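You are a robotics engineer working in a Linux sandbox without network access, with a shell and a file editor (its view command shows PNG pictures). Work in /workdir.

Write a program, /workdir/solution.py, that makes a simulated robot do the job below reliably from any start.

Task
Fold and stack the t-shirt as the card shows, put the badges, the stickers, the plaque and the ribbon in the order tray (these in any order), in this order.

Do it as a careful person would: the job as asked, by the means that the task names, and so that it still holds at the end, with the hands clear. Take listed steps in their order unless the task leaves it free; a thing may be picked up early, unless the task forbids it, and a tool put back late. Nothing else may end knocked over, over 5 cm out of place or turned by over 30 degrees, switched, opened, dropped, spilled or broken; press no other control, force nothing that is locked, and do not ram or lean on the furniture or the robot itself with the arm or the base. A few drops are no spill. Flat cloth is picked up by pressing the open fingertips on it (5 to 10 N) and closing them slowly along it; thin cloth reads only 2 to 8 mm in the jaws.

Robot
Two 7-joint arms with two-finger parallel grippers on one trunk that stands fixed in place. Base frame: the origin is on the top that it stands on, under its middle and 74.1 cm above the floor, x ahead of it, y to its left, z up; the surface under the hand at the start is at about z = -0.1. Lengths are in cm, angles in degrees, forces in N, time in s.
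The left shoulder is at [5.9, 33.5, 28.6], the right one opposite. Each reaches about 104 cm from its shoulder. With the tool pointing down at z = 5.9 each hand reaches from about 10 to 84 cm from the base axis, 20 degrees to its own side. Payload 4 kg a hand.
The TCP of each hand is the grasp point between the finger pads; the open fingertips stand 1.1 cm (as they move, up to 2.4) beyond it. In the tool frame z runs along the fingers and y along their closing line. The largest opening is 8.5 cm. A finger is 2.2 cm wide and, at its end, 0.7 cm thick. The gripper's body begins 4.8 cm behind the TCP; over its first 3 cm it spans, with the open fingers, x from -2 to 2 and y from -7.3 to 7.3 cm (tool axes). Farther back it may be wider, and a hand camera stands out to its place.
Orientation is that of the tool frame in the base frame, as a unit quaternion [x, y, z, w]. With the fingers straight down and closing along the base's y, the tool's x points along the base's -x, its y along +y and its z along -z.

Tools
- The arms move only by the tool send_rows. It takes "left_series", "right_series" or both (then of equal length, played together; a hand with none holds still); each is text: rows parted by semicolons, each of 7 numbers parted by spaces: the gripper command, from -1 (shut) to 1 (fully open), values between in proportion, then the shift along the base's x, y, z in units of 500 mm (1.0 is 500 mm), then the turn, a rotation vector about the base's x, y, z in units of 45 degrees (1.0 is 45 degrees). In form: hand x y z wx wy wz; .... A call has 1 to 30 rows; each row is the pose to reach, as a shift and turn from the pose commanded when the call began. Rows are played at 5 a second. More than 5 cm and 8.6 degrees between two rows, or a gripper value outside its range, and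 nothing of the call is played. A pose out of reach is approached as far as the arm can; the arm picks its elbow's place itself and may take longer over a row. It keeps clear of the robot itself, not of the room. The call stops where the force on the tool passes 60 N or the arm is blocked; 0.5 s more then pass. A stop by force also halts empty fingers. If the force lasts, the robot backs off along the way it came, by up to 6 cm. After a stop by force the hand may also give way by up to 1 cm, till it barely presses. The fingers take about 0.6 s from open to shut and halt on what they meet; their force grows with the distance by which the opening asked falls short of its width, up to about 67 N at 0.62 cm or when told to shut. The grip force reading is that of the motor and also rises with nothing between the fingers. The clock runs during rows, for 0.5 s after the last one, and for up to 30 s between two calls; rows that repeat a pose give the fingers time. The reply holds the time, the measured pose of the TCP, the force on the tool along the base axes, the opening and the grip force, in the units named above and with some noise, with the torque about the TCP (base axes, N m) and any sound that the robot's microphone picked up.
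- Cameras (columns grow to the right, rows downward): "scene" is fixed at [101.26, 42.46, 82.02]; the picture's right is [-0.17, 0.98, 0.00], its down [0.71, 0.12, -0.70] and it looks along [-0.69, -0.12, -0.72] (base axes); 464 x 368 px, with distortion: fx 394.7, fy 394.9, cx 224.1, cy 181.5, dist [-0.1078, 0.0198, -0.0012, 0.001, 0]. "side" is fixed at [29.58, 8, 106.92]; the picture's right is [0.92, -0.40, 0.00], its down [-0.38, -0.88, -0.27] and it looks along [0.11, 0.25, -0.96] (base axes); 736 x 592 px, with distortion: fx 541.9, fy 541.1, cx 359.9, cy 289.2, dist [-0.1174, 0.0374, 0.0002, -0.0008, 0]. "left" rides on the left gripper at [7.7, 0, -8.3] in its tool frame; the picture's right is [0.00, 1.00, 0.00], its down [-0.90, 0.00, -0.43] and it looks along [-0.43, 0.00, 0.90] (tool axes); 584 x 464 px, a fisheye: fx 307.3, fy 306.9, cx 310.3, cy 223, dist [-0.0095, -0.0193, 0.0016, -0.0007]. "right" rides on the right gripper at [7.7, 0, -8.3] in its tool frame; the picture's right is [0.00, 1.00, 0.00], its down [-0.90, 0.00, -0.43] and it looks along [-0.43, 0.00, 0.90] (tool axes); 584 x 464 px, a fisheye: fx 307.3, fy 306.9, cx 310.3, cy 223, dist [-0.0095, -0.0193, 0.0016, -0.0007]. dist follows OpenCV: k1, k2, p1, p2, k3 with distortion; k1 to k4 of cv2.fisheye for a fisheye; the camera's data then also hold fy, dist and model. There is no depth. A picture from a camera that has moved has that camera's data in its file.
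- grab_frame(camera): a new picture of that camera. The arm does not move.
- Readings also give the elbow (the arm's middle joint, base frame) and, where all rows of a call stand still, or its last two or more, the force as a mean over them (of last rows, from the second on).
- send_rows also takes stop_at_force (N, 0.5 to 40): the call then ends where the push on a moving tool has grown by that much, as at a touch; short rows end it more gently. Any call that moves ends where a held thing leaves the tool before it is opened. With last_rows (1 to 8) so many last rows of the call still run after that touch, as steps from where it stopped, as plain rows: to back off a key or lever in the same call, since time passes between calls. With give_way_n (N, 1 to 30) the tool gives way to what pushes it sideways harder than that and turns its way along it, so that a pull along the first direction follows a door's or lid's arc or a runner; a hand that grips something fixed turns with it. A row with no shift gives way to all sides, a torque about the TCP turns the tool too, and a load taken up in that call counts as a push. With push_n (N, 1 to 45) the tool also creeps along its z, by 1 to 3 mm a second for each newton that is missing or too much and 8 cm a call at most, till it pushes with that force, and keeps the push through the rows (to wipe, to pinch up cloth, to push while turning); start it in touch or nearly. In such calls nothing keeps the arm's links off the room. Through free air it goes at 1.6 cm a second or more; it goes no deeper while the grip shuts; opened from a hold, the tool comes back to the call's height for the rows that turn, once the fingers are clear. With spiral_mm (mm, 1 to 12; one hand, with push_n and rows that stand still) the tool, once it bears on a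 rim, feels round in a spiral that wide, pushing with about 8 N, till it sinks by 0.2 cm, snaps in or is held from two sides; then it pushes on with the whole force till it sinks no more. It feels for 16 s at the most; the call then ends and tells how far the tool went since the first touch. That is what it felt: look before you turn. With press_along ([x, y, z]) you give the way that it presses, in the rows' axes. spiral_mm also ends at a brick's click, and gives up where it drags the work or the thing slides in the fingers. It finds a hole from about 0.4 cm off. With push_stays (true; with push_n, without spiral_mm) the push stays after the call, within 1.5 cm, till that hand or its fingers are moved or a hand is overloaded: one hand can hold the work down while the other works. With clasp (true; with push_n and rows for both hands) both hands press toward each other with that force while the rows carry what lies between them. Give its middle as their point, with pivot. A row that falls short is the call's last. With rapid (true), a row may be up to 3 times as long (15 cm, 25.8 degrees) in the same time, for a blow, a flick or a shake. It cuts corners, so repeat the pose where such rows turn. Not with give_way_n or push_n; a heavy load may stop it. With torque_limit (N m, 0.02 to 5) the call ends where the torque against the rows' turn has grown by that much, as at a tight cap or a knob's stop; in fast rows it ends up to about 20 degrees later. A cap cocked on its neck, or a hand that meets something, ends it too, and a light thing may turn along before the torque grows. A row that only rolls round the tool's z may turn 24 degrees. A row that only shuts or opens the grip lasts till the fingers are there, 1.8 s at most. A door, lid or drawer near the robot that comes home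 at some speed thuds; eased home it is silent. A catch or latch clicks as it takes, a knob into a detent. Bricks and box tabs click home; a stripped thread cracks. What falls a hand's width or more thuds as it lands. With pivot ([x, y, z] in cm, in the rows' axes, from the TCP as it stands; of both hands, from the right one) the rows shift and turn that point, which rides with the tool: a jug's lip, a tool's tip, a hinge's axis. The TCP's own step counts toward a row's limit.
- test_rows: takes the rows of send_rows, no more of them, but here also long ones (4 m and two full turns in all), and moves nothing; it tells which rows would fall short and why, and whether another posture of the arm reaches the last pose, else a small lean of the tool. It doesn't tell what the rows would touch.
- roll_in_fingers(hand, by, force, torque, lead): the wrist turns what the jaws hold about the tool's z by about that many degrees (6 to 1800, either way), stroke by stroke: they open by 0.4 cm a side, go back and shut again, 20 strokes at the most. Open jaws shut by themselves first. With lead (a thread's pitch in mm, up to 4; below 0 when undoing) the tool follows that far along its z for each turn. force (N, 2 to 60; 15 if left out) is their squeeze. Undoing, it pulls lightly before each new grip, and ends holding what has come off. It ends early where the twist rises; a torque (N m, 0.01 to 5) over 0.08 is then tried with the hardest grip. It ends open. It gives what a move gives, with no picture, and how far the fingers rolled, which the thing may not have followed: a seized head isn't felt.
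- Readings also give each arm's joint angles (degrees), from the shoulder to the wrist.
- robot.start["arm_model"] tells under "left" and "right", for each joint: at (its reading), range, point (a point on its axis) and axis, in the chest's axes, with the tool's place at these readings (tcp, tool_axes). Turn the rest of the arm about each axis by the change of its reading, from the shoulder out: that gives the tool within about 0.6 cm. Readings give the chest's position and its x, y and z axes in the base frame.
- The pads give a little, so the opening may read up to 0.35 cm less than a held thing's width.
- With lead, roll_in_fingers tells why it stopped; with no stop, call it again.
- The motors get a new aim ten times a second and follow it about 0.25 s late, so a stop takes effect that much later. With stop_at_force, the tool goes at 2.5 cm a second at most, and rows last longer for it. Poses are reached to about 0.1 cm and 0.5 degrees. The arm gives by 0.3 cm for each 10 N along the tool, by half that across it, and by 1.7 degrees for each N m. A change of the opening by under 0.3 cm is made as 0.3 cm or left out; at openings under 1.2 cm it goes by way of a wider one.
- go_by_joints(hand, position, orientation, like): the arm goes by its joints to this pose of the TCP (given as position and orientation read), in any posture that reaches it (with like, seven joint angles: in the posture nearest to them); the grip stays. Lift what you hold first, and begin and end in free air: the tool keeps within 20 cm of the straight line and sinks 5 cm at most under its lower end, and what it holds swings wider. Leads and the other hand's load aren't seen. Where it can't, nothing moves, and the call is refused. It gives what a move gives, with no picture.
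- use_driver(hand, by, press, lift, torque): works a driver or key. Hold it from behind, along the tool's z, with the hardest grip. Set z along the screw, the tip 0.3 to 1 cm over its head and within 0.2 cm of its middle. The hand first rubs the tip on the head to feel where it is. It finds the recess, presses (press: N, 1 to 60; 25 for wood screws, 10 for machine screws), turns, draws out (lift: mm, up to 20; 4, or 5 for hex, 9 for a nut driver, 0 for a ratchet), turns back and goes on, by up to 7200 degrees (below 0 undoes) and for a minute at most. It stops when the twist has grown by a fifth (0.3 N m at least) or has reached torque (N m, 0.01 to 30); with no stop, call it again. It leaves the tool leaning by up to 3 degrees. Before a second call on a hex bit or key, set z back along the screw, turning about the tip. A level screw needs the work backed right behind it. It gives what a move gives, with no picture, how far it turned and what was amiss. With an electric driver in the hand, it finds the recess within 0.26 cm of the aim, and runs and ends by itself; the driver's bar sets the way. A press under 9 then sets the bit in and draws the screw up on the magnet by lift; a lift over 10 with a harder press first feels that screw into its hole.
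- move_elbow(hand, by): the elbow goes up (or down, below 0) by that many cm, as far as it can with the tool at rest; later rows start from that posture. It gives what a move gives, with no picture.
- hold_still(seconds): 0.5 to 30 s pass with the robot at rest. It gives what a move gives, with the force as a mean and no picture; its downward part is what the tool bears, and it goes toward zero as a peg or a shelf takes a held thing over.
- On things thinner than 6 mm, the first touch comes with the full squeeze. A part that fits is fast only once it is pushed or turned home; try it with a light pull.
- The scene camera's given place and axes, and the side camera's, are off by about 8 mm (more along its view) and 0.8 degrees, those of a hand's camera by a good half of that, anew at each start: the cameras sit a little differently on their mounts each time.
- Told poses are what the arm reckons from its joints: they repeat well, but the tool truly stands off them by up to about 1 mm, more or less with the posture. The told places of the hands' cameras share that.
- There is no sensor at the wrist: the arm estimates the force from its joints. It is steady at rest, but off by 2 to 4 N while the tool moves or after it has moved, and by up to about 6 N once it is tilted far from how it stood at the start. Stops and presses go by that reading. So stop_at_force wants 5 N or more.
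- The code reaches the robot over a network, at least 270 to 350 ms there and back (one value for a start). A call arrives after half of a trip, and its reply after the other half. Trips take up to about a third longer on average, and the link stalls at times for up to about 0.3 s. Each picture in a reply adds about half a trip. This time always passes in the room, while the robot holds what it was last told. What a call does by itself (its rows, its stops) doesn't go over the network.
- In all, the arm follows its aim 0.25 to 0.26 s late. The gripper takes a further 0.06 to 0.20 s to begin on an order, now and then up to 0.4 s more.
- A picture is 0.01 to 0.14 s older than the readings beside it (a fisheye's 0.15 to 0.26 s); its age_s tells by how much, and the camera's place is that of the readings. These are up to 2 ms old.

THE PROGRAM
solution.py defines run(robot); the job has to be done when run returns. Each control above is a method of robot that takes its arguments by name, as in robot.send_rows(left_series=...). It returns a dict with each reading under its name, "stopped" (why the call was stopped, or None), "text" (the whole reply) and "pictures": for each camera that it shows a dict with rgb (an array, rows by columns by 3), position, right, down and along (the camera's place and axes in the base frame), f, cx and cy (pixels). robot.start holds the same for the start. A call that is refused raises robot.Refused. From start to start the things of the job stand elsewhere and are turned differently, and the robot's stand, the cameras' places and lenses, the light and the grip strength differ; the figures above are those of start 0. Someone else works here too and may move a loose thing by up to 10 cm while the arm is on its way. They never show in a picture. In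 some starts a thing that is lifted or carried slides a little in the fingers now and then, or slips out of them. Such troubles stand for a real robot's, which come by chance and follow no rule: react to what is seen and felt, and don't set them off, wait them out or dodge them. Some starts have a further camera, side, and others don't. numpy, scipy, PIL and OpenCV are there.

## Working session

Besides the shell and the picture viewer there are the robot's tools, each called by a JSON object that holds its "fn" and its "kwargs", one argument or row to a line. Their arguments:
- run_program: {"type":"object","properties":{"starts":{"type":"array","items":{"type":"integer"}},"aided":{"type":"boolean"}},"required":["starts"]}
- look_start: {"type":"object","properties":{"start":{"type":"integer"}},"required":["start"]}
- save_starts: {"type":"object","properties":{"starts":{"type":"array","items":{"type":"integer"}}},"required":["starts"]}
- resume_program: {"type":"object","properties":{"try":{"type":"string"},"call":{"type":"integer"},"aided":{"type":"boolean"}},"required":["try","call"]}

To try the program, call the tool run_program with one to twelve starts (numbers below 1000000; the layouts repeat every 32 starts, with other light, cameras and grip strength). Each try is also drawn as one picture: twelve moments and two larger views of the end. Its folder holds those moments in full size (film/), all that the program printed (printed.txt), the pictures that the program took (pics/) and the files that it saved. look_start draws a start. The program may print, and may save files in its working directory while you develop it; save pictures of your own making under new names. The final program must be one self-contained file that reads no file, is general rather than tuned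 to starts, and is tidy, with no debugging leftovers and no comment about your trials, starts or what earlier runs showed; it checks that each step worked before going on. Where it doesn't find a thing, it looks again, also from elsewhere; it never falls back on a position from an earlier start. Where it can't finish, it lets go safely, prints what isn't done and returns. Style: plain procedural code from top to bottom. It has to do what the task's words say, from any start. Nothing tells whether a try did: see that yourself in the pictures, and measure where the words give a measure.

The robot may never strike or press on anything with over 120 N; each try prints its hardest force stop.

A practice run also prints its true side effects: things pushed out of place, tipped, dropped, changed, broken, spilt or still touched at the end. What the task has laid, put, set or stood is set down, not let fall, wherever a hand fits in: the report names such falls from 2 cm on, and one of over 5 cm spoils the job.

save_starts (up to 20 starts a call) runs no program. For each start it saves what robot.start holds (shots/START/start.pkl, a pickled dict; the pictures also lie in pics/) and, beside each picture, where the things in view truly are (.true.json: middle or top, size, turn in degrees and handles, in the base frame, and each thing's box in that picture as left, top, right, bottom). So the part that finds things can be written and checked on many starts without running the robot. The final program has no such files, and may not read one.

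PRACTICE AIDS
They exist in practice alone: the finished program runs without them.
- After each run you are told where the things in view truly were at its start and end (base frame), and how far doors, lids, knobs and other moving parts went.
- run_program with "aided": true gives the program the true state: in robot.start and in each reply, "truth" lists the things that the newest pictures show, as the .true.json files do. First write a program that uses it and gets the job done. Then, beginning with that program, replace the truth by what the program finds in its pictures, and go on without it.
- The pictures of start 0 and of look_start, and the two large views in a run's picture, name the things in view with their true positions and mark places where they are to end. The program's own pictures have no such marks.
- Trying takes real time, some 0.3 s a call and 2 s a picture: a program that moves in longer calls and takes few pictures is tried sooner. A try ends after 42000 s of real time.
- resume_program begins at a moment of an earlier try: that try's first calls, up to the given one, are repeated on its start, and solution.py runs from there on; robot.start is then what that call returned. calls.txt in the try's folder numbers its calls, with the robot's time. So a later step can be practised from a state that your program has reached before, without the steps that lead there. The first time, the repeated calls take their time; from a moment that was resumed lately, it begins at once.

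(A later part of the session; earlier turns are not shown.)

```bash
cd /workdir/dev && ls && wc -l p?.py dbg.py && cat mk.sh && cat p5.py
```

```text
a.png
b.png
c.png
cam.py
dbg.py
dr.py
dry.py
e10.py
e11.py
e12.py
e13.py
e14.py
e15.py
e16.py
e17.py
e18.py
e19.py
e20.py
e21.py
e8.py
e9.py
ed.py
ev.py
fake.py
h1.py
h1.sh
km.py
kv.py
mk.sh
montage.py
o.png
off.py
old
p1.py
p1_021.py
p2.py
p3.py
p4.py
p4_021.py
p4_023.py
p5.py
p6.py
qm.py
res.py
st.py
sv.sh
t1.py
t10.py
t10.sh
t11.py
t12.py
t13.py
t14.py
t15.py
t16.py
t17.py
t18.py
t19.py
t2.py
t20.py
t21.py
t22.py
t23.py
t24.py
t25.py
t3.py
t30.py
t31.py
t32.py
t33.py
t34.py
t35.py
t36.py
t37.py
t38.py
t39.py
t4.py
t40.py
t41.py
t42.py
t43.py
t44.py
t45.py
t46.py
t47.py
t48.py
t49.py
t5.py
t50.py
t51.py
t52.py
t53.py
t54.py
t55.py
t6.py
t7.py
t8.py
t9.py
truth.py
v1.py
v24
v26
view.py
x.py
  437 p1.py
  112 p2.py
  215 p3.py
  467 p4.py
  145 p5.py
   28 p6.py
   79 dbg.py
 1483 total
#!/bin/bash
cd /workdir/dev; cat "$@" > ../solution.py; python3 -m py_compile ../solution.py


# ---------------------------------------------------------------- the order tray

TIP_HEIGHT = 0.7
CARRY_HEIGHT = 4.7
CARTON_GRIP, FIRM_GRIP = 1.6, 5.0


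def finger_points(middle, closing, opening):
    """Points that cover both fingers, seen from above."""
    across, along = np.meshgrid([-1.1, 0, 1.1], np.outer([-1, 1], opening / 2 + np.array([0, 1.3])).ravel())
    return middle + along.reshape(-1, 1) * toward(closing) + across.reshape(-1, 1) * toward(closing + 90)


def grips_on(name):
    """Ways to grip an item, the roomiest first: the fingers' leeway, the heading of the closing line, the item's width."""
    middle, lengthwise, length, width = box_of(things[name])
    is_round = area_of(things[name]) < 0.86 * length * width and length < 1.25 * width
    grips = []
    for turn in range(0, 180, 15) if is_round else (90, 0):
        closing = heading(lengthwise) + turn
        size = np.ptp(things[name] @ toward(closing))
        fingers = finger_points(middle, closing, size + 1)
        leeway = min(distance_from(things[n], fingers).min() for n in things if n != name)
        if size < FULLY_OPEN - 0.9:
            grips.append((min(leeway, 1.5 if is_round or turn else 0.1), closing, size))
    return sorted(grips, reverse=True)


def places_in_tray(name, closing, size, placed):
    """Pairs of a place and a turn at which the item and the fingers fit into the tray, with the most room left over first."""
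    middle, lengthwise, length, width = box_of(things["tray"])
    lengthwise = lengthwise * np.sign(lengthwise @ (middle - room["card"].mean(0)))
    centre = box_of(things[name])[0]
    shape = np.r_[things[name][::6], finger_points(centre, closing, size + 0.4), [centre]] - centre
    spots = grid_about(middle, lengthwise, length / 2, 0.5).reshape(-1, 3)
    options = []
    for quarter in range(4):
        turn = wrap(heading(lengthwise) + 90 * quarter - closing)
        covered = spots[:, None] + Rotation.from_euler("z", turn, degrees=True).apply(shape)
        leeway = np.min([-distance_from(things["tray"], covered) - 0.5] + [distance_from(things[n], covered) for n in placed], (0, 2))
        offsets = covered - middle
        costs = 20 * np.maximum(1.2 - leeway, 0) ** 2 - (offsets @ lengthwise).min(1) - 0.3 * (offsets @ right_of(lengthwise)).min(1)
        options.append((costs.min() + abs(turn) / 100, spots[np.argmin(costs)], turn))
    return sorted(options, key=lambda option: option[0])


def placing_track(place, closing):
    return [station(on_table(place, height), closing, twist=4, tilt=4) for height in (TIP_HEIGHT + CARRY_HEIGHT, TIP_HEIGHT, HOVER)]


def item_stroke(name, placed):
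    """An item that stands beside the pile is first taken past it."""
    middle, options = box_of(things[name])[0], []
    past = middle + room["back"] * max(((things["pile"] - middle) @ room["back"]).max() + 3, 0)
    for leeway, closing, size in grips_on(name)[:4]:
        for cost, place, turn in places_in_tray(name, closing, size, placed)[:3]:
            stroke = plan([placing_track(middle, closing)[::-1] + placing_track(past, closing)[:1] + placing_track(place, closing + turn)])
            stroke.update(size=size, opening=min(size + 1 + 2 * np.clip(leeway, 0, 0.6), FULLY_OPEN))
            options.append((stroke["cost"] + cost - 8 * leeway, stroke))
    if not options:
        raise Trouble(f"the {name} cannot be gripped")
    return min(options, key=lambda option: option[0])[1]


def grip_gently(robot, hand, size, force):
    """Shuts the fingers until they press with a force. Returns whether they hold something of the expected size.
    The gripper makes no change as small as one of these steps, so each goes by way of a wider opening."""
    for opening in np.arange(size, max(size - 2, 1.2), -force / 32):
        move(robot, {hand: [(now["pose"][hand], opening + wider) for wider in (0.52, 0.52, 0, 0)]})
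        if now["reply"][hand + "_gripper_force"] > force and robot.hold_still(seconds=0.5)[hand + "_gripper_force"] > 0.7 * force:
            return now["reply"][hand + "_width"] < size + 0.9
    return False


def lower(robot, hand, pose):
    """Lowers a held item until it bears on something. Returns whether it came down as far as the pose."""
    move(robot, {hand: [(shifted(pose, -0.5 * UP), now["opening"][hand])]}, pace=0.35, stop_at_force=6)
    return now["pose"][hand][2, 3] < pose[2, 3] + 1.6


def let_go_and_rise(robot, hand):
    pose, loose = now["pose"][hand], min(max(now["reply"][hand + "_width"] + 0.9, 2), FULLY_OPEN)
    rise = max(room["table"] + HOVER - pose[2, 3], 1) * UP
    move(robot, {hand: [(pose, loose)] * 3 + [(shifted(pose, rise / 3), loose), (shifted(pose, rise), loose)]}, pace=[1, 1, 1, 2, 4])


def free_hands(robot):
    """Sets down whatever the hands hold, opens them and raises them."""
    for hand in HANDS:
        pose = now["pose"][hand]
        if now["reply"][hand + "_gripper_force"] > CARTON_GRIP / 2 and holding(hand):
            lower(robot, hand, pose_from(pose[:3, :3], on_table(pose[:3, 3], TIP_HEIGHT)))
    for hand in HANDS:
        let_go_and_rise(robot, hand)


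def put_in_tray(robot, name, placed, least_share):
    """One try at taking an item to a free place in the tray. It is put back if that place turns out not to be free."""
    stroke = item_stroke(name, placed)
    (hand, poses), = stroke["poses"].items()
    _, down, lifted, _, over, set_down, _ = stroke["marks"]
    get_ready(robot, stroke)
    move(robot, {hand: [(shifted(poses[down], 7.5 * UP), FULLY_OPEN)]})
    if has_moved(snap(robot, hand), name, least_share):
        raise Trouble(f"the {name} has been moved")
    move(robot, {hand: [(shifted(poses[down], height * UP), stroke["opening"]) for height in (7.5, 7.5, 6, 4)]})
    move(robot, {hand: [(shifted(poses[down], -0.3 * UP), stroke["opening"])]}, stop_at_force=10)
    if now["reply"]["stopped"] or not grip_gently(robot, hand, stroke["size"], CARTON_GRIP if name == "badges" else FIRM_GRIP):
        raise Trouble(f"the fingers missed the {name}")
    way = [(pose, now["opening"][hand]) for pose in poses[lifted:over + 1]]
    try:
        move(robot, {hand: way}, pace=2.5)
        if has_moved(snap(robot, hand), "tray", least_share) or not lower(robot, hand, poses[set_down]):
            move(robot, {hand: way[::-1]}, pace=2.5)
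            lower(robot, hand, poses[down])
    finally:
        carried = now["pose"][hand] @ np.linalg.inv(poses[down])
        things[name] = things[name] @ carried[:3, :3].T + carried[:3, 3]
    let_go_and_rise(robot, hand)


def in_tray(name):
    return distance_from(things["tray"], things[name]).max() < 0.3


def fill_tray(robot):
    for name in ITEMS:
        look_at(robot, name, HOVER + 3)
    tried = []
    for _ in range(3 * len(ITEMS)):
        look_at(robot, "tray", 24, TWO_SIDES)
        placed = [name for name in ITEMS if in_tray(name)]
        if len(placed) == len(ITEMS):
            return
        name = max((n for n in ITEMS[::-1] if n not in placed), key=lambda n: min(grips_on(n)[0][0], 0.6))
        try:
            tried.append(name)
            put_in_tray(robot, name, placed, 0.6 / tried.count(name))  # glare can hide much of a thing that has not moved
        except Trouble as trouble:
            print("Trying again:", trouble)
            free_hands(robot)
        look_at(robot, name, HOVER + 3)
    raise Trouble("not all things would go into the tray")
```

```bash
cd /workdir/dev && cat p4.py
```

```text
# ---------------------------------------------------------------- strokes with the cloth

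# How cloth is pinched: the opening, how far the hand tips outward as it shuts, how deep it presses, and the opening that lets go.
THIN, SLEEVE, THICK = (3.4, 0, 0.13, 2), (4.0, 0, 0.13, 2), (7.5, 18, 0.25, 3.5)
# Where the folded shirt is held: so far in from its shoulders and so far to either side of its middle.
GRIP_DEPTH, GRIP_ASIDE = 4.1, 6.6


def pinch_stations(spot, inward, pinch):
    """The inner finger is set on the spot and stays there, while the outer one scoops the cloth up against it.
    On many layers the hand tips outward as it shuts, so that the outer finger stays on the table."""
    outer, closing = spot - (pinch[0] - 1.5) * inward, heading(inward)
    return [station(on_table(spot - 2 * inward, HOVER + 1), closing, twist=25, tilt=25)] + [
        station(tip, closing, -inward * pinch[1] * share, twist=12, tilt=8 if pinch is THICK else 15, level=True)
        for tip, share in ((outer, 0.37), (spot, 1))]


def laying_tracks(spots, inwards, drawn_in, ends, way, descent, lean, pinch=THIN):
    """Both hands pinch the cloth at spots, lift it (moving by drawn_in) till it hangs free, carry it over and lay it
    down along way, so that they finish at ends. The descent lists how far before and above the ends they pass."""
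    spots, ends = on_table(np.array(spots)), np.array(ends)
    turn = wrap(heading(ends[1] - ends[0]) - heading(spots[1] - spots[0]))
    descent = [ends.mean(0) - way * back + UP * height for back, height in descent + [(-1, HOVER + 1)]]
    lifted = (spots.mean(0) + drawn_in) * [1, 1, 0] + descent[0] * UP
    over = (lifted + descent[0]) / 2 + 1.5 * UP
    over[0] = max(over[0], 30 * min(np.linalg.norm(descent[0] - lifted) / 40, 1))
    path = [(spots.mean(0) + (lifted - spots.mean(0)) * [0.3, 0.3, 0.45], 0, 0, 0), (lifted, 0.15, 1, 0), (over, 0.6, 1, 0)]
    path += [(middle, 1, 1, share) for middle, share in zip(descent, (0, 0, 0.5, 1, 1, 1, 0.7))]
    tracks = []
    for spot, end, inward in zip(spots, ends, inwards):
        tracks.append(pinch_stations(spot, inward, pinch))
        first, last = spot - spots.mean(0), end - ends.mean(0)
        for middle, turned, spread, share in path:
            span = np.linalg.norm(first) + spread * (np.linalg.norm(last) - np.linalg.norm(first))
            tip = middle + span * toward(heading(first) + turned * turn)
            tracks[-1].append(station(tip, heading(inward) + turned * turn, way * lean * share, 50 - 25 * share, 50 - 20 * share))
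    return tracks


def folding_track(spot, end, rise, last_height, inward=None, pinch=THIN):
    """A hand pinches the cloth at spot and takes it over to end in an arc."""
    way = (end - spot) * [1, 1, 0]
    inward = unit(way) if inward is None else inward
    arc = [spot + way * along + UP * (last_height + np.linalg.norm(way) * rise * up)
           for along, up in ((0.12, 0.55), (0.4, 1), (0.72, 0.8), (0.95, 0.25), (1, 0))]
    arc += [arc[-1] + 3 * unit(way) + 1.5 * UP, on_table(end + 3 * unit(way), HOVER + 1)]
    return pinch_stations(spot, inward, pinch) + [station(tip, heading(inward), twist=22, tilt=25) for tip in arc]


def shake_out_tracks(tips, hem, forwards):
    """The sleeves stick out of the heap on both sides. The shirt hangs a little askew from them."""
    across = unit((tips[1] - tips[0]) * [1, 1, 0])
    ends = hem + np.array([(22.7, 16.4), (28.4, -19.2)]) @ [forwards, right_of(forwards)]
    descent = [(29.5, 34), (29, 27.5), (14, 13), (1, 2), (0, 0.8), (-3, 2.3)]
    return laying_tracks([tips[0] + 4.2 * across, tips[1] - 3.9 * across], [across, -across], 0 * UP, ends,
                         right_of(unit(ends[1] - ends[0])), descent, 0, SLEEVE)


def hem_lift_tracks(corners, inward, hem, forwards, length):
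    """The first corner is to become the right one."""
    across = unit(corners[1] - corners[0])
    inward = unit(inward - across * (inward @ across))
    spots = [corners[0] + 2 * inward + 1.5 * across, corners[1] + 2 * inward - 1.5 * across]
    ends = [hem + 1.7 * forwards + right_of(forwards) * sign * (np.linalg.norm(spots[1] - spots[0]) - 1) for sign in (0.5, -0.5)]
    descent = [(length - 0.5, length + 2.5), (length - 1, length - 4), (0.45 * length, 0.42 * length), (1, 2), (0, 0.8), (-3, 2.3)]
    return laying_tracks(spots, [inward] * 2, 18 * inward, ends, -forwards, descent, 15)


def side_fold_tracks(sleeve, corner, hem, forwards, width, above_corner):
    outward = right_of(forwards) * np.sign((corner - hem) @ right_of(forwards))
    spots = [sleeve - 2.8 * outward, corner - 2 * outward + above_corner * forwards]
    return [folding_track(spot, spot - 2 * outward * ((spot - hem) @ outward - crease), 0.36, 0.7)
            for spot, crease in zip(spots, (width / 2 - 0.2, width / 2 - 0.5))]


def hem_fold_tracks(corners, collar, forwards):
    """The first corner is the right one."""
    side = right_of(forwards)
    spots = [corner + 2.2 * forwards - 2 * sign * side for corner, sign in zip(corners, (1, -1))]
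    return [folding_track(spot, collar - 4.9 * forwards + side * sign * ((spots[0] - spots[1]) @ side), 0.42, 1.3)
            for spot, sign in zip(spots, (0.5, -0.5))]


def stacking_tracks(fold, forwards, to_shoulders, pile, short=0):
    """Takes the packet by both shoulders and lays it on the pile the other way up, with its fold so much short of the pile's."""
    hang, drag = to_shoulders - GRIP_DEPTH, 0.5 if short else 3
    spots = [fold + hang * forwards + GRIP_ASIDE * sign * right_of(forwards) for sign in (1, -1)]
    middle = pile["fold"] + UP * pile["height"] + (hang + short) * pile["forwards"]
    ends = [middle - GRIP_ASIDE * sign * right_of(pile["forwards"]) for sign in (1, -1)]
    descent = [(hang + drag, hang + 4.5), (hang + drag - 0.5, hang - 2), (0.38 * hang, 0.58 * hang), (1, 2.8), (0, 1.6), (-6.5, 1.9)]
    return laying_tracks(spots, [-forwards] * 2, -0.7 * hang * forwards, ends, pile["forwards"], descent, 50, THICK)


def easiest(choices, finely=True):
    """Plans the first of several choices (a dict of tracks), and further ones only while the stroke is hard."""
    best = {"effort": np.inf}
    for rank, (choice, tracks) in enumerate(choices.items()):
        drawback = 4 * np.sqrt(rank)
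        if drawback + 3 < best["effort"]:
            stroke = plan(tracks, finely=finely)
            best = min(best, dict(stroke, choice=choice, effort=stroke["cost"] + drawback), key=lambda s: s["effort"])
    return best


def seated(pose, opening, by=0 * UP):
    """A step of a way at which the lower fingertip is at the pose's height. Fingers draw back as they open."""
    lowest = abs(pose[2, 0]) + abs(pose[2, 1]) * (opening / 2 + 0.5) - 0.024 * max(opening - 1.3, 0) ** 2
    return shifted(pose, by + UP * lowest), opening


def holding(hand):
    return now["reply"][hand + "_width"] > 0.06


def layers_left_behind(robot, outward):
    """Whether both hands, having raised an edge of the shirt and drawn it inward, see some of it still lying there."""
    middle = np.mean([now["pose"][hand][:3, 3] for hand in HANDS], 0)
    grid = grid_about(on_table(middle, 1), outward, 14, 0.2)
    beyond = ((grid - middle) @ outward > 3.3) & (distance_from(things["shirt"], grid) < 1)
    return all(shares([dict(snap(robot, hand), clear=1)], grid, [GREEN])[0][0][beyond].sum() > 60 for hand in HANDS)


def carry_cloth(robot, stroke, pinch, pace):
    """Runs a stroke. Returns False, with the cloth put back where it lay, if the hands have not got hold of all its layers."""
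    opening, _, press, loose = pinch
    move(robot, {hand: [(now["pose"][hand], THIN[0])] for hand in stroke["poses"]})
    get_ready(robot, stroke)
    down, first, raised, last, cleared, end = stroke["marks"][[1, 2, 3, -3, -2, -1]]
    scoop, lift, give_up, carry, release = {}, {}, {}, {}, {}
    for hand, poses in stroke["poses"].items():
        outward = unit(poses[down, :3, 3] - poses[first, :3, 3])
        sideways = poses[first, :3, 1] * np.sign(poses[first, :3, 1] @ outward) * [1, 1, 0]
        closing = [(opening, 5), (opening, 1.3), (opening, -0.05)] + [(width, -press) for width in np.linspace(opening, 1.3, round(0.85 * opening))]
        untipped = pose_from(poses[down, :3, :3], poses[first, :3, 3])
        scoop[hand] = [(pose, opening) for pose in poses[1:down // 2 + 1]]
        for width, height in closing + [(0, 0.05 - press), (0, -0.05), (0, 0), (0, 1.2)]:
            pose = part_way(poses[first], untipped, np.interp(width, [1.3, opening], [0, 1]))
            scoop[hand].append(seated(pose, width, UP * height + sideways * width / 2))
        lift[hand] = [seated(pose, 0) for pose in poses[first + 1:raised + 1]]
        give_up[hand] = [seated(poses[first], width, outward * along + UP * up)
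                         for width, along, up in ((0, 0, 1.2), (loose, 0.1, 1.2), (loose, 1, 1.3), (loose, 2.5, 2.7))]
        give_up[hand] += [(poses[down // 2], loose), (poses[0], loose)]
        carry[hand] = [seated(pose, 0) for pose in poses[raised + 1:last + 1]]
        away = unit((poses[cleared] - poses[last])[:3, 3] * [1, 1, 0])
        release[hand] = [seated(poses[last], loose, away * along + UP * up) for along, up in ((0.1, 0), (0.5, 0), (1, 0.1))]
        release[hand] += [seated(pose, loose) for pose in poses[last + 1:]]
    move_past(robot, scoop)
    if all(map(holding, scoop)):
        move(robot, lift, pace)
        if all(map(holding, scoop)) and not (pinch is THICK and len(scoop) == 2 and layers_left_behind(robot, outward)):
            move_past(robot, carry, pace)
            move(robot, release, [1.5] * (3 + cleared - last) + [4.5] * (end - cleared))
            return True
        move(robot, {hand: way[::-1] for hand, way in lift.items()}, pace)
    move_past(robot, give_up, 2)
    return False


# ---------------------------------------------------------------- the shirt

LEAST_PRINT = 200


def print_on(views, outline, height):
    """The points within an outline of cloth that show the print."""
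    grid = grid_about(on_table(outline.mean(0), height), toward(0), 30, 0.2)
    (green,), seen = shares(views, grid, [GREEN])
    return grid[seen & (distance_from(outline, grid) < -1.5) & (green < 0.3)]


def sun_on_pile(views, height):
    """The middle of the sun that is printed on the pile's top shirt."""
    grid = grid_about(on_table(things["pile"].mean(0), height), toward(0), 18, 0.15)
    (share,), _ = shares(views, grid, [SUNNY])
    sun = max(patches((share > 0.5) & (distance_from(things["pile"], grid) < -2), grid), key=area_of, default=None)
    if sun is None or area_of(sun) < 8:
        raise Trouble("no print is to be seen on the pile")
    return box_of(sun)[0]


def measure_pile(robot):
    """The print lies toward the fold, away from the collar."""
    views = look_at(robot, "pile", 25)
    sun, printed = sun_on_pile(views, 3.7), print_on(views, things["pile"], 3.7)
    middle, along, _, _ = box_of(things["pile"])
    forwards = max((along, -along, right_of(along), -right_of(along)), key=lambda way: way @ (middle - printed.mean(0)))
    length, width = np.ptp(things["pile"] @ forwards), np.ptp(things["pile"] @ right_of(forwards))
    pile = {"fold": middle - forwards * length / 2, "forwards": forwards, "length": length, "width": width, "height": 3.7,
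            "sun": sun, "outline": things["pile"]}
    descents = {short: [track[-7:] for track in stacking_tracks(middle, forwards, length - 1, pile, short)] for short in (0, 3, 5, 7, 9)}
    pile["short"] = easiest(descents)["choice"]
    return pile


def best_place(edge, pinched, strokes_at):
    """Finds the middle of the hem and the direction of the collar for which the shirt lies on bare table and the strokes
    are easy. Its right edge and the spots that will be pinched there are given along and across from the hem's middle."""
    cells = grid_about(on_table(35 * toward(0)), toward(0), 80, 1)
    leeway = leeway_on_table(cells)
    middles = cells[(leeway > 12) & (cells[..., 0] > 10)]
    levels = np.linspace(0, edge[-1][0], 25)
    cloth = np.array([(level, share * np.interp(level, *edge.T)) for level in levels for share in np.linspace(-1, 1, 5 if level else 15)])
    options = []
    for forwards in toward(heading(room["back"]) + np.arange(0, 360, 10)):
        hems = middles - levels.mean() * forwards

        def lack(points, wanted):
            covered = hems[:, None] + points @ [forwards, right_of(forwards)] - cells[0, 0]
            return np.maximum(wanted - ndimage.map_coordinates(leeway, [covered[..., 0], -covered[..., 1]], order=1, cval=-9), 0)

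        crowded = 0.3 * lack(cloth, 4).max(1) ** 3
        guess = crowded + 0.12 * (lack(np.r_[pinched, np.multiply(pinched, [1, -1])], 10) ** 2).sum(1)
        guess += np.linalg.norm(middles - 38 * toward(0), axis=1) / 10
        for _ in range(3):
            k = np.argmin(guess)
            options.append((guess[k], crowded[k], hems[k], forwards))
            guess[np.linalg.norm(hems - hems[k], axis=1) < 3] = np.inf
    best = (80, None, None)
    for _, crowded, hem, forwards in sorted(options, key=lambda option: option[0])[:60]:
        strokes = list(strokes_at(hem, forwards))
        costs = np.zeros(len(strokes))
        for finely, k in itertools.product((False, True), range(len(strokes))):
            if crowded + costs.sum() < best[0] - 1:
                costs[k] = easiest(strokes[k], finely)["effort"]
        if crowded + costs.sum() < best[0] - 1:
            best = (crowded + costs.sum(), hem, forwards)
    if best[1] is None:
        raise Trouble("there is no room to lay out the shirt")
    return best[1:]


def hem_corners_at(hem, forwards, width):
    return hem + np.outer([0.5, -0.5], right_of(forwards) * width)


def strip_at(hem, forwards, start, end, width):
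    return np.array([corner + forwards * along for corner in hem_corners_at(hem, forwards, width) for along in np.linspace(start, end, 9)])


def free_pulls(outline, forwards, distances):
    """Those of the distances by which cloth can be pulled along its length and still lie on bare table."""
    return [0] + [by for by in distances if leeway_on_table(outline + by * forwards).min() > 1.5]


def side_fold_choices(sleeve, corner, hem, forwards, width):
    return {above: side_fold_tracks(sleeve, corner, hem, forwards, width, above) for above in (1.6, 4, 7)}


def hem_fold_choices(corners, collar, forwards):
    hem = np.mean(corners, 0)
    strip = strip_at(hem, forwards, 0, (collar - hem) @ forwards, np.linalg.norm(corners[0] - corners[1]))
    return {by: hem_fold_tracks(corners + by * forwards, collar + by * forwards, forwards) for by in free_pulls(strip, forwards, (5, -5, 10, -10))}


def stacking_choices(fold, forwards, to_shoulders, pile):
    packet = strip_at(fold, forwards, 0, to_shoulders, pile["width"])
    return {by: stacking_tracks(fold + by * forwards, forwards, to_shoulders, pile, pile["short"]) for by in free_pulls(packet, forwards, (-8, -16))}


def folding_place(pile, lying=None):
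    length, width = 2 * pile["length"], pile["width"]

    def strokes_at(hem, forwards):
        corners = hem_corners_at(hem, forwards, 1.7 * width)
        yield {0: hem_lift_tracks(*(lying or (corners, forwards)), hem, forwards, length)}
        for corner in corners:
            yield side_fold_choices(hem + 1.45 * (corner - hem) + 0.7 * length * forwards, corner, hem, forwards, width)
        yield stacking_choices(hem + forwards * length / 2, forwards, length / 2 - 1, pile)
        yield hem_fold_choices(hem_corners_at(hem, forwards, width), hem + length * forwards, forwards)

    edge = np.array([(0, 0.87), (0.58, 0.87), (0.66, 1.18), (0.85, 1.05), (1, 0.3)]) * [length, width]
    return best_place(edge, [(1, 0.82 * width), (0.7 * length, 1.1 * width)], strokes_at)


def shaking_place(tips, hem, forwards, pile):
    length, width = 2 * pile["length"], pile["width"]

    def strokes_at(at, way):
        yield {0: hem_lift_tracks(hem_corners_at(at, way, 1.7 * width), way, hem, forwards, length)}
        yield {0: shake_out_tracks(tips, at, way)}

    return best_place(np.array([(0, 0.87), (0.5, 0.87), (0.66, 1.1)]) * [length, width], [(1, 0.82 * width)], strokes_at)


def sleeve_tips(heap):
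    apart = np.linalg.norm(heap[:, None] - heap, axis=-1)
    return sorted(heap[list(np.unravel_index(apart.argmax(), apart.shape))], key=lambda tip: tip @ right_of(room["back"]))


def extreme(outline, way):
    """Where an outline reaches farthest in a direction."""
    reach = outline @ unit(way)
    return on_table(outline[reach > reach.max() - 0.25].mean(0))


def edge_point(through, way):
    """Where a line through a point leaves the shirt."""
    offsets = things["shirt"] - through
    aside = np.abs(offsets @ right_of(way))
    return on_table(through + way * (offsets[aside < aside.min() + 0.5] @ way).max())


def hem_corners(forwards):
    return np.array([extreme(things["shirt"], sign * right_of(forwards) - forwards) for sign in (1, -1)])


def body_axis(outline, forwards, start, end):
    """A point on the middle line between the side edges, level with the outline's near end, and that line's direction."""
    along, across = outline @ forwards, outline @ right_of(forwards)
    levels = along.min() + np.linspace(start, end, 12)
    middles = [(band.min() + band.max()) / 2 for band in (across[np.abs(along - level) < 0.5] for level in levels)]
    line = np.polyfit(levels, middles, 1)
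    point = on_table(along.min() * forwards + np.polyval(line, along.min()) * right_of(forwards))
    return point, unit(forwards + line[0] * right_of(forwards))


def work_cloth(robot, plan_stroke, pinch, pace):
    """Plans a stroke for the shirt as it lies and runs it. Where a hand gets no hold, looks and tries again farther in."""
    for farther_in in (0.6, 1.2, 0):
        if carry_cloth(robot, plan_stroke(), pinch, pace):
            return
        look_at(robot, "shirt", 36)
        middle, lengthwise, length, width = box_of(things["shirt"])
        axes = np.array([lengthwise, right_of(lengthwise)])
        things["shirt"] = things["shirt"] - 2 * farther_in * ((things["shirt"] - middle) @ axes.T / [length, width]) @ axes
    raise Trouble("the fingers get no hold of the shirt")


def pull(robot, shift):
    """Pulls the folded shirt over the table by the middle of its leading edge."""
    way = unit(shift)

    def plan_stroke():
        spot = edge_point(box_of(things["shirt"])[0], way) - 2.2 * way
        return plan([folding_track(spot, spot + shift, 0, 0.9, -way)])

    work_cloth(robot, plan_stroke, THIN, 2)
    things["shirt"] = things["shirt"] + shift


def hem_is_spread(forwards, pile):
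    right, left = hem_corners(forwards)
    return 1.4 < (right - left) @ right_of(forwards) / pile["width"] < 1.9


def shake_out(robot, hem, forwards, pile):
    """Lifts the heap by its sleeves, so that it falls open, and lays it down with the hem spread out."""
    for _ in range(3):
        work_cloth(robot, lambda: plan(shake_out_tracks(sleeve_tips(things["shirt"]), hem, forwards)), SLEEVE, 4)
        things["shirt"] = strip_at(hem, forwards, 0, 1.5 * pile["length"], 2.4 * pile["width"])
        look_at(robot, "shirt", 38)
        if hem_is_spread(forwards, pile):
            return
    raise Trouble("the shirt does not fall open")


def lay_out(robot, pile):
    """Shakes the heap out and then lays the shirt flat by its hem, face down. Returns the direction of its collar."""
    length, width = 2 * pile["length"], pile["width"]
    hem, forwards = folding_place(pile)
    at, way = shaking_place(sleeve_tips(things["shirt"]), hem, forwards, pile)
    shake_out(robot, at, way, pile)
    if plan(hem_lift_tracks(hem_corners(way), way, hem, forwards, length))["cost"] > 12:
        hem, forwards = folding_place(pile, (hem_corners(way), way))
    for lying in (way, forwards, forwards):
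        work_cloth(robot, lambda: plan(hem_lift_tracks(hem_corners(lying), lying, hem, forwards, length)), THIN, 3.8)
        things["shirt"] = strip_at(hem, forwards, 0, length, 2.3 * width)
        face_down = len(print_on(look_at(robot, "shirt", 42), strip_at(hem, forwards, 5, length - 5, width), 0.4)) < LEAST_PRINT
        if face_down and hem_is_spread(forwards, pile) and np.ptp(things["shirt"] @ forwards) > 0.95 * length:
            return forwards
    raise Trouble("the shirt does not lie flat and face down")


def fold_sides(robot, forwards, pile):
    """Folds both sides in, with their sleeves. Returns the direction of the strip that is left."""
    hem, forwards = body_axis(things["shirt"], forwards, 4, 20)
    collar = np.array([extreme(things["shirt"], forwards + slope * right_of(forwards)) for slope in (0.2, -0.2)])
    if 7 < np.linalg.norm(collar[0] - collar[1]) < 13:
        forwards = unit(collar.mean(0) - hem)
    for k, outward in enumerate((right_of(forwards), -right_of(forwards))):
        def plan_stroke():
            upper = things["shirt"][(things["shirt"] - hem) @ forwards > pile["length"]]
            return easiest(side_fold_choices(extreme(upper, outward), hem_corners(forwards)[k], hem, forwards, pile["width"]))

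        work_cloth(robot, plan_stroke, THIN, 3)
        look_at(robot, "shirt", 38)
        if ((things["shirt"] - hem) @ outward).max() > pile["width"] / 2 + 4:
            raise Trouble("a side of the shirt has not stayed folded in")
    return body_axis(things["shirt"], forwards, 3, 2 * pile["length"] - 6)[1]


def fold_hem(robot, forwards, pile):
    def choices():
        hem = edge_point(body_axis(things["shirt"], forwards, 5, 2 * pile["length"] - 6)[0], -forwards)
        corners = []
        for outward in (right_of(forwards), -right_of(forwards)):
            side = edge_point(hem + 3.5 * forwards, outward)
            corners.append(side - forwards * np.clip((side - edge_point(side - 2.5 * outward, -forwards)) @ forwards, 2, 3.8))
        return hem_fold_choices(np.array(corners), hem + forwards * ((things["shirt"] - hem) @ forwards).max(), forwards)

    by = easiest(choices())["choice"]
    if by:
        pull(robot, by * forwards)
        look_at(robot, "shirt", 38)
    work_cloth(robot, lambda: plan(choices()[0]), THIN, 3)
    things["shirt"] = strip_at(box_of(things["shirt"])[0], forwards, 0, pile["length"], pile["width"])
    look_at(robot, "shirt", 25, FOUR_SIDES, 0.9)
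    if abs(np.ptp(things["shirt"] @ forwards) - pile["length"]) > 5:
        raise Trouble("the hem has not stayed at the collar")


def stack(robot, forwards, pile):
    def choices():
        fold, along = body_axis(things["shirt"], forwards, 3, 17)
        to_shoulders = min((edge_point(point, along) - fold) @ along for point in hem_corners_at(fold, along, 2 * GRIP_ASIDE + 2))
        return stacking_choices(fold, along, max(to_shoulders, np.ptp(things["shirt"] @ along) - 3), pile)

    by = easiest(choices())["choice"]
    if by:
        pull(robot, by * forwards)
        look_at(robot, "shirt", 25, FOUR_SIDES, 0.9)
    work_cloth(robot, lambda: plan(choices()[0]), THICK, 3)


def look_at_stack(robot, pile):
    """Returns how far the top shirt lies off the pile."""
    return sun_on_pile(look_at(robot, "pile", 27, FOUR_SIDES, pile["height"] + 1.1), pile["height"] + 3) - pile["sun"]


def draw_back(robot, pile, off):
    """Draws the stacked shirt back by its fold. The hand goes farther than the shirt has to, since the cloth gives."""
    forwards = pile["forwards"]
    grip = pile["fold"] + UP * (pile["height"] + 1) + 3.5 * forwards
    carry_cloth(robot, plan([folding_track(grip + off, grip - 2.3 * forwards, 0.1, 1, forwards, THICK)]), THICK, 2)


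def press_on_stack(robot, pile, spots, openings):
    """Presses the fingertips on the stacked shirt. The finger nearer the fold holds the spot while the other moves.
    The jaws answer later than the arm, so they are given a head start."""
    forwards = pile["forwards"]
    spots = pile["fold"] + np.array(spots) @ [forwards, right_of(forwards)]
    tips = [on_table(spots[0], HOVER + 1)] + [spot + UP * (pile["height"] + up) for spot in spots for up in (6.3, 0.45, 6.3)]
    stroke = plan([[station(tip, heading(forwards), -5 * forwards, 10, 25, True) for tip in tips + [tips[-1] + 4 * UP]]], finely=False)
    get_ready(robot, stroke)
    (hand, poses), = stroke["poses"].items()
    way = [(poses[0], openings[0])] * 3
    for above, down, after in poses[stroke["marks"][1:-1]].reshape(-1, 3, 4, 4):
        steps = [(above, openings[0]), (shifted(down, 2 * UP), openings[0])] + [(down, opening) for opening in openings] + [(after, openings[-1])]
        way += [seated(pose, opening, forwards * max(opening - 1, openings[0]) / 2) for pose, opening in steps]
    move(robot, {hand: way + [(poses[-1], FULLY_OPEN)]}, 3)


def neaten(robot, pile):
    """Draws the stacked shirt back if it overhangs, strokes its shoulders smooth and pats it down.
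    Returns whether it ends face up and within the pile's edges."""
    off = look_at_stack(robot, pile)
    for _ in range(2):
        if off @ pile["forwards"] > 1.5:
            draw_back(robot, pile, off)
        press_on_stack(robot, pile, [(pile["length"] - 8, aside) for aside in (5.3, -5.3)], np.linspace(1.3, FULLY_OPEN, 13))
        press_on_stack(robot, pile, [(along, aside) for aside in (-5.5, 0, 5.5) for along in (7.7, 3.3)], [FULLY_OPEN] * 2)
        off = look_at_stack(robot, pile)
        if off @ pile["forwards"] < 2:
            break
    return np.linalg.norm(off) < 2.5 and distance_from(pile["outline"], things["pile"]).max() < 2.5
```

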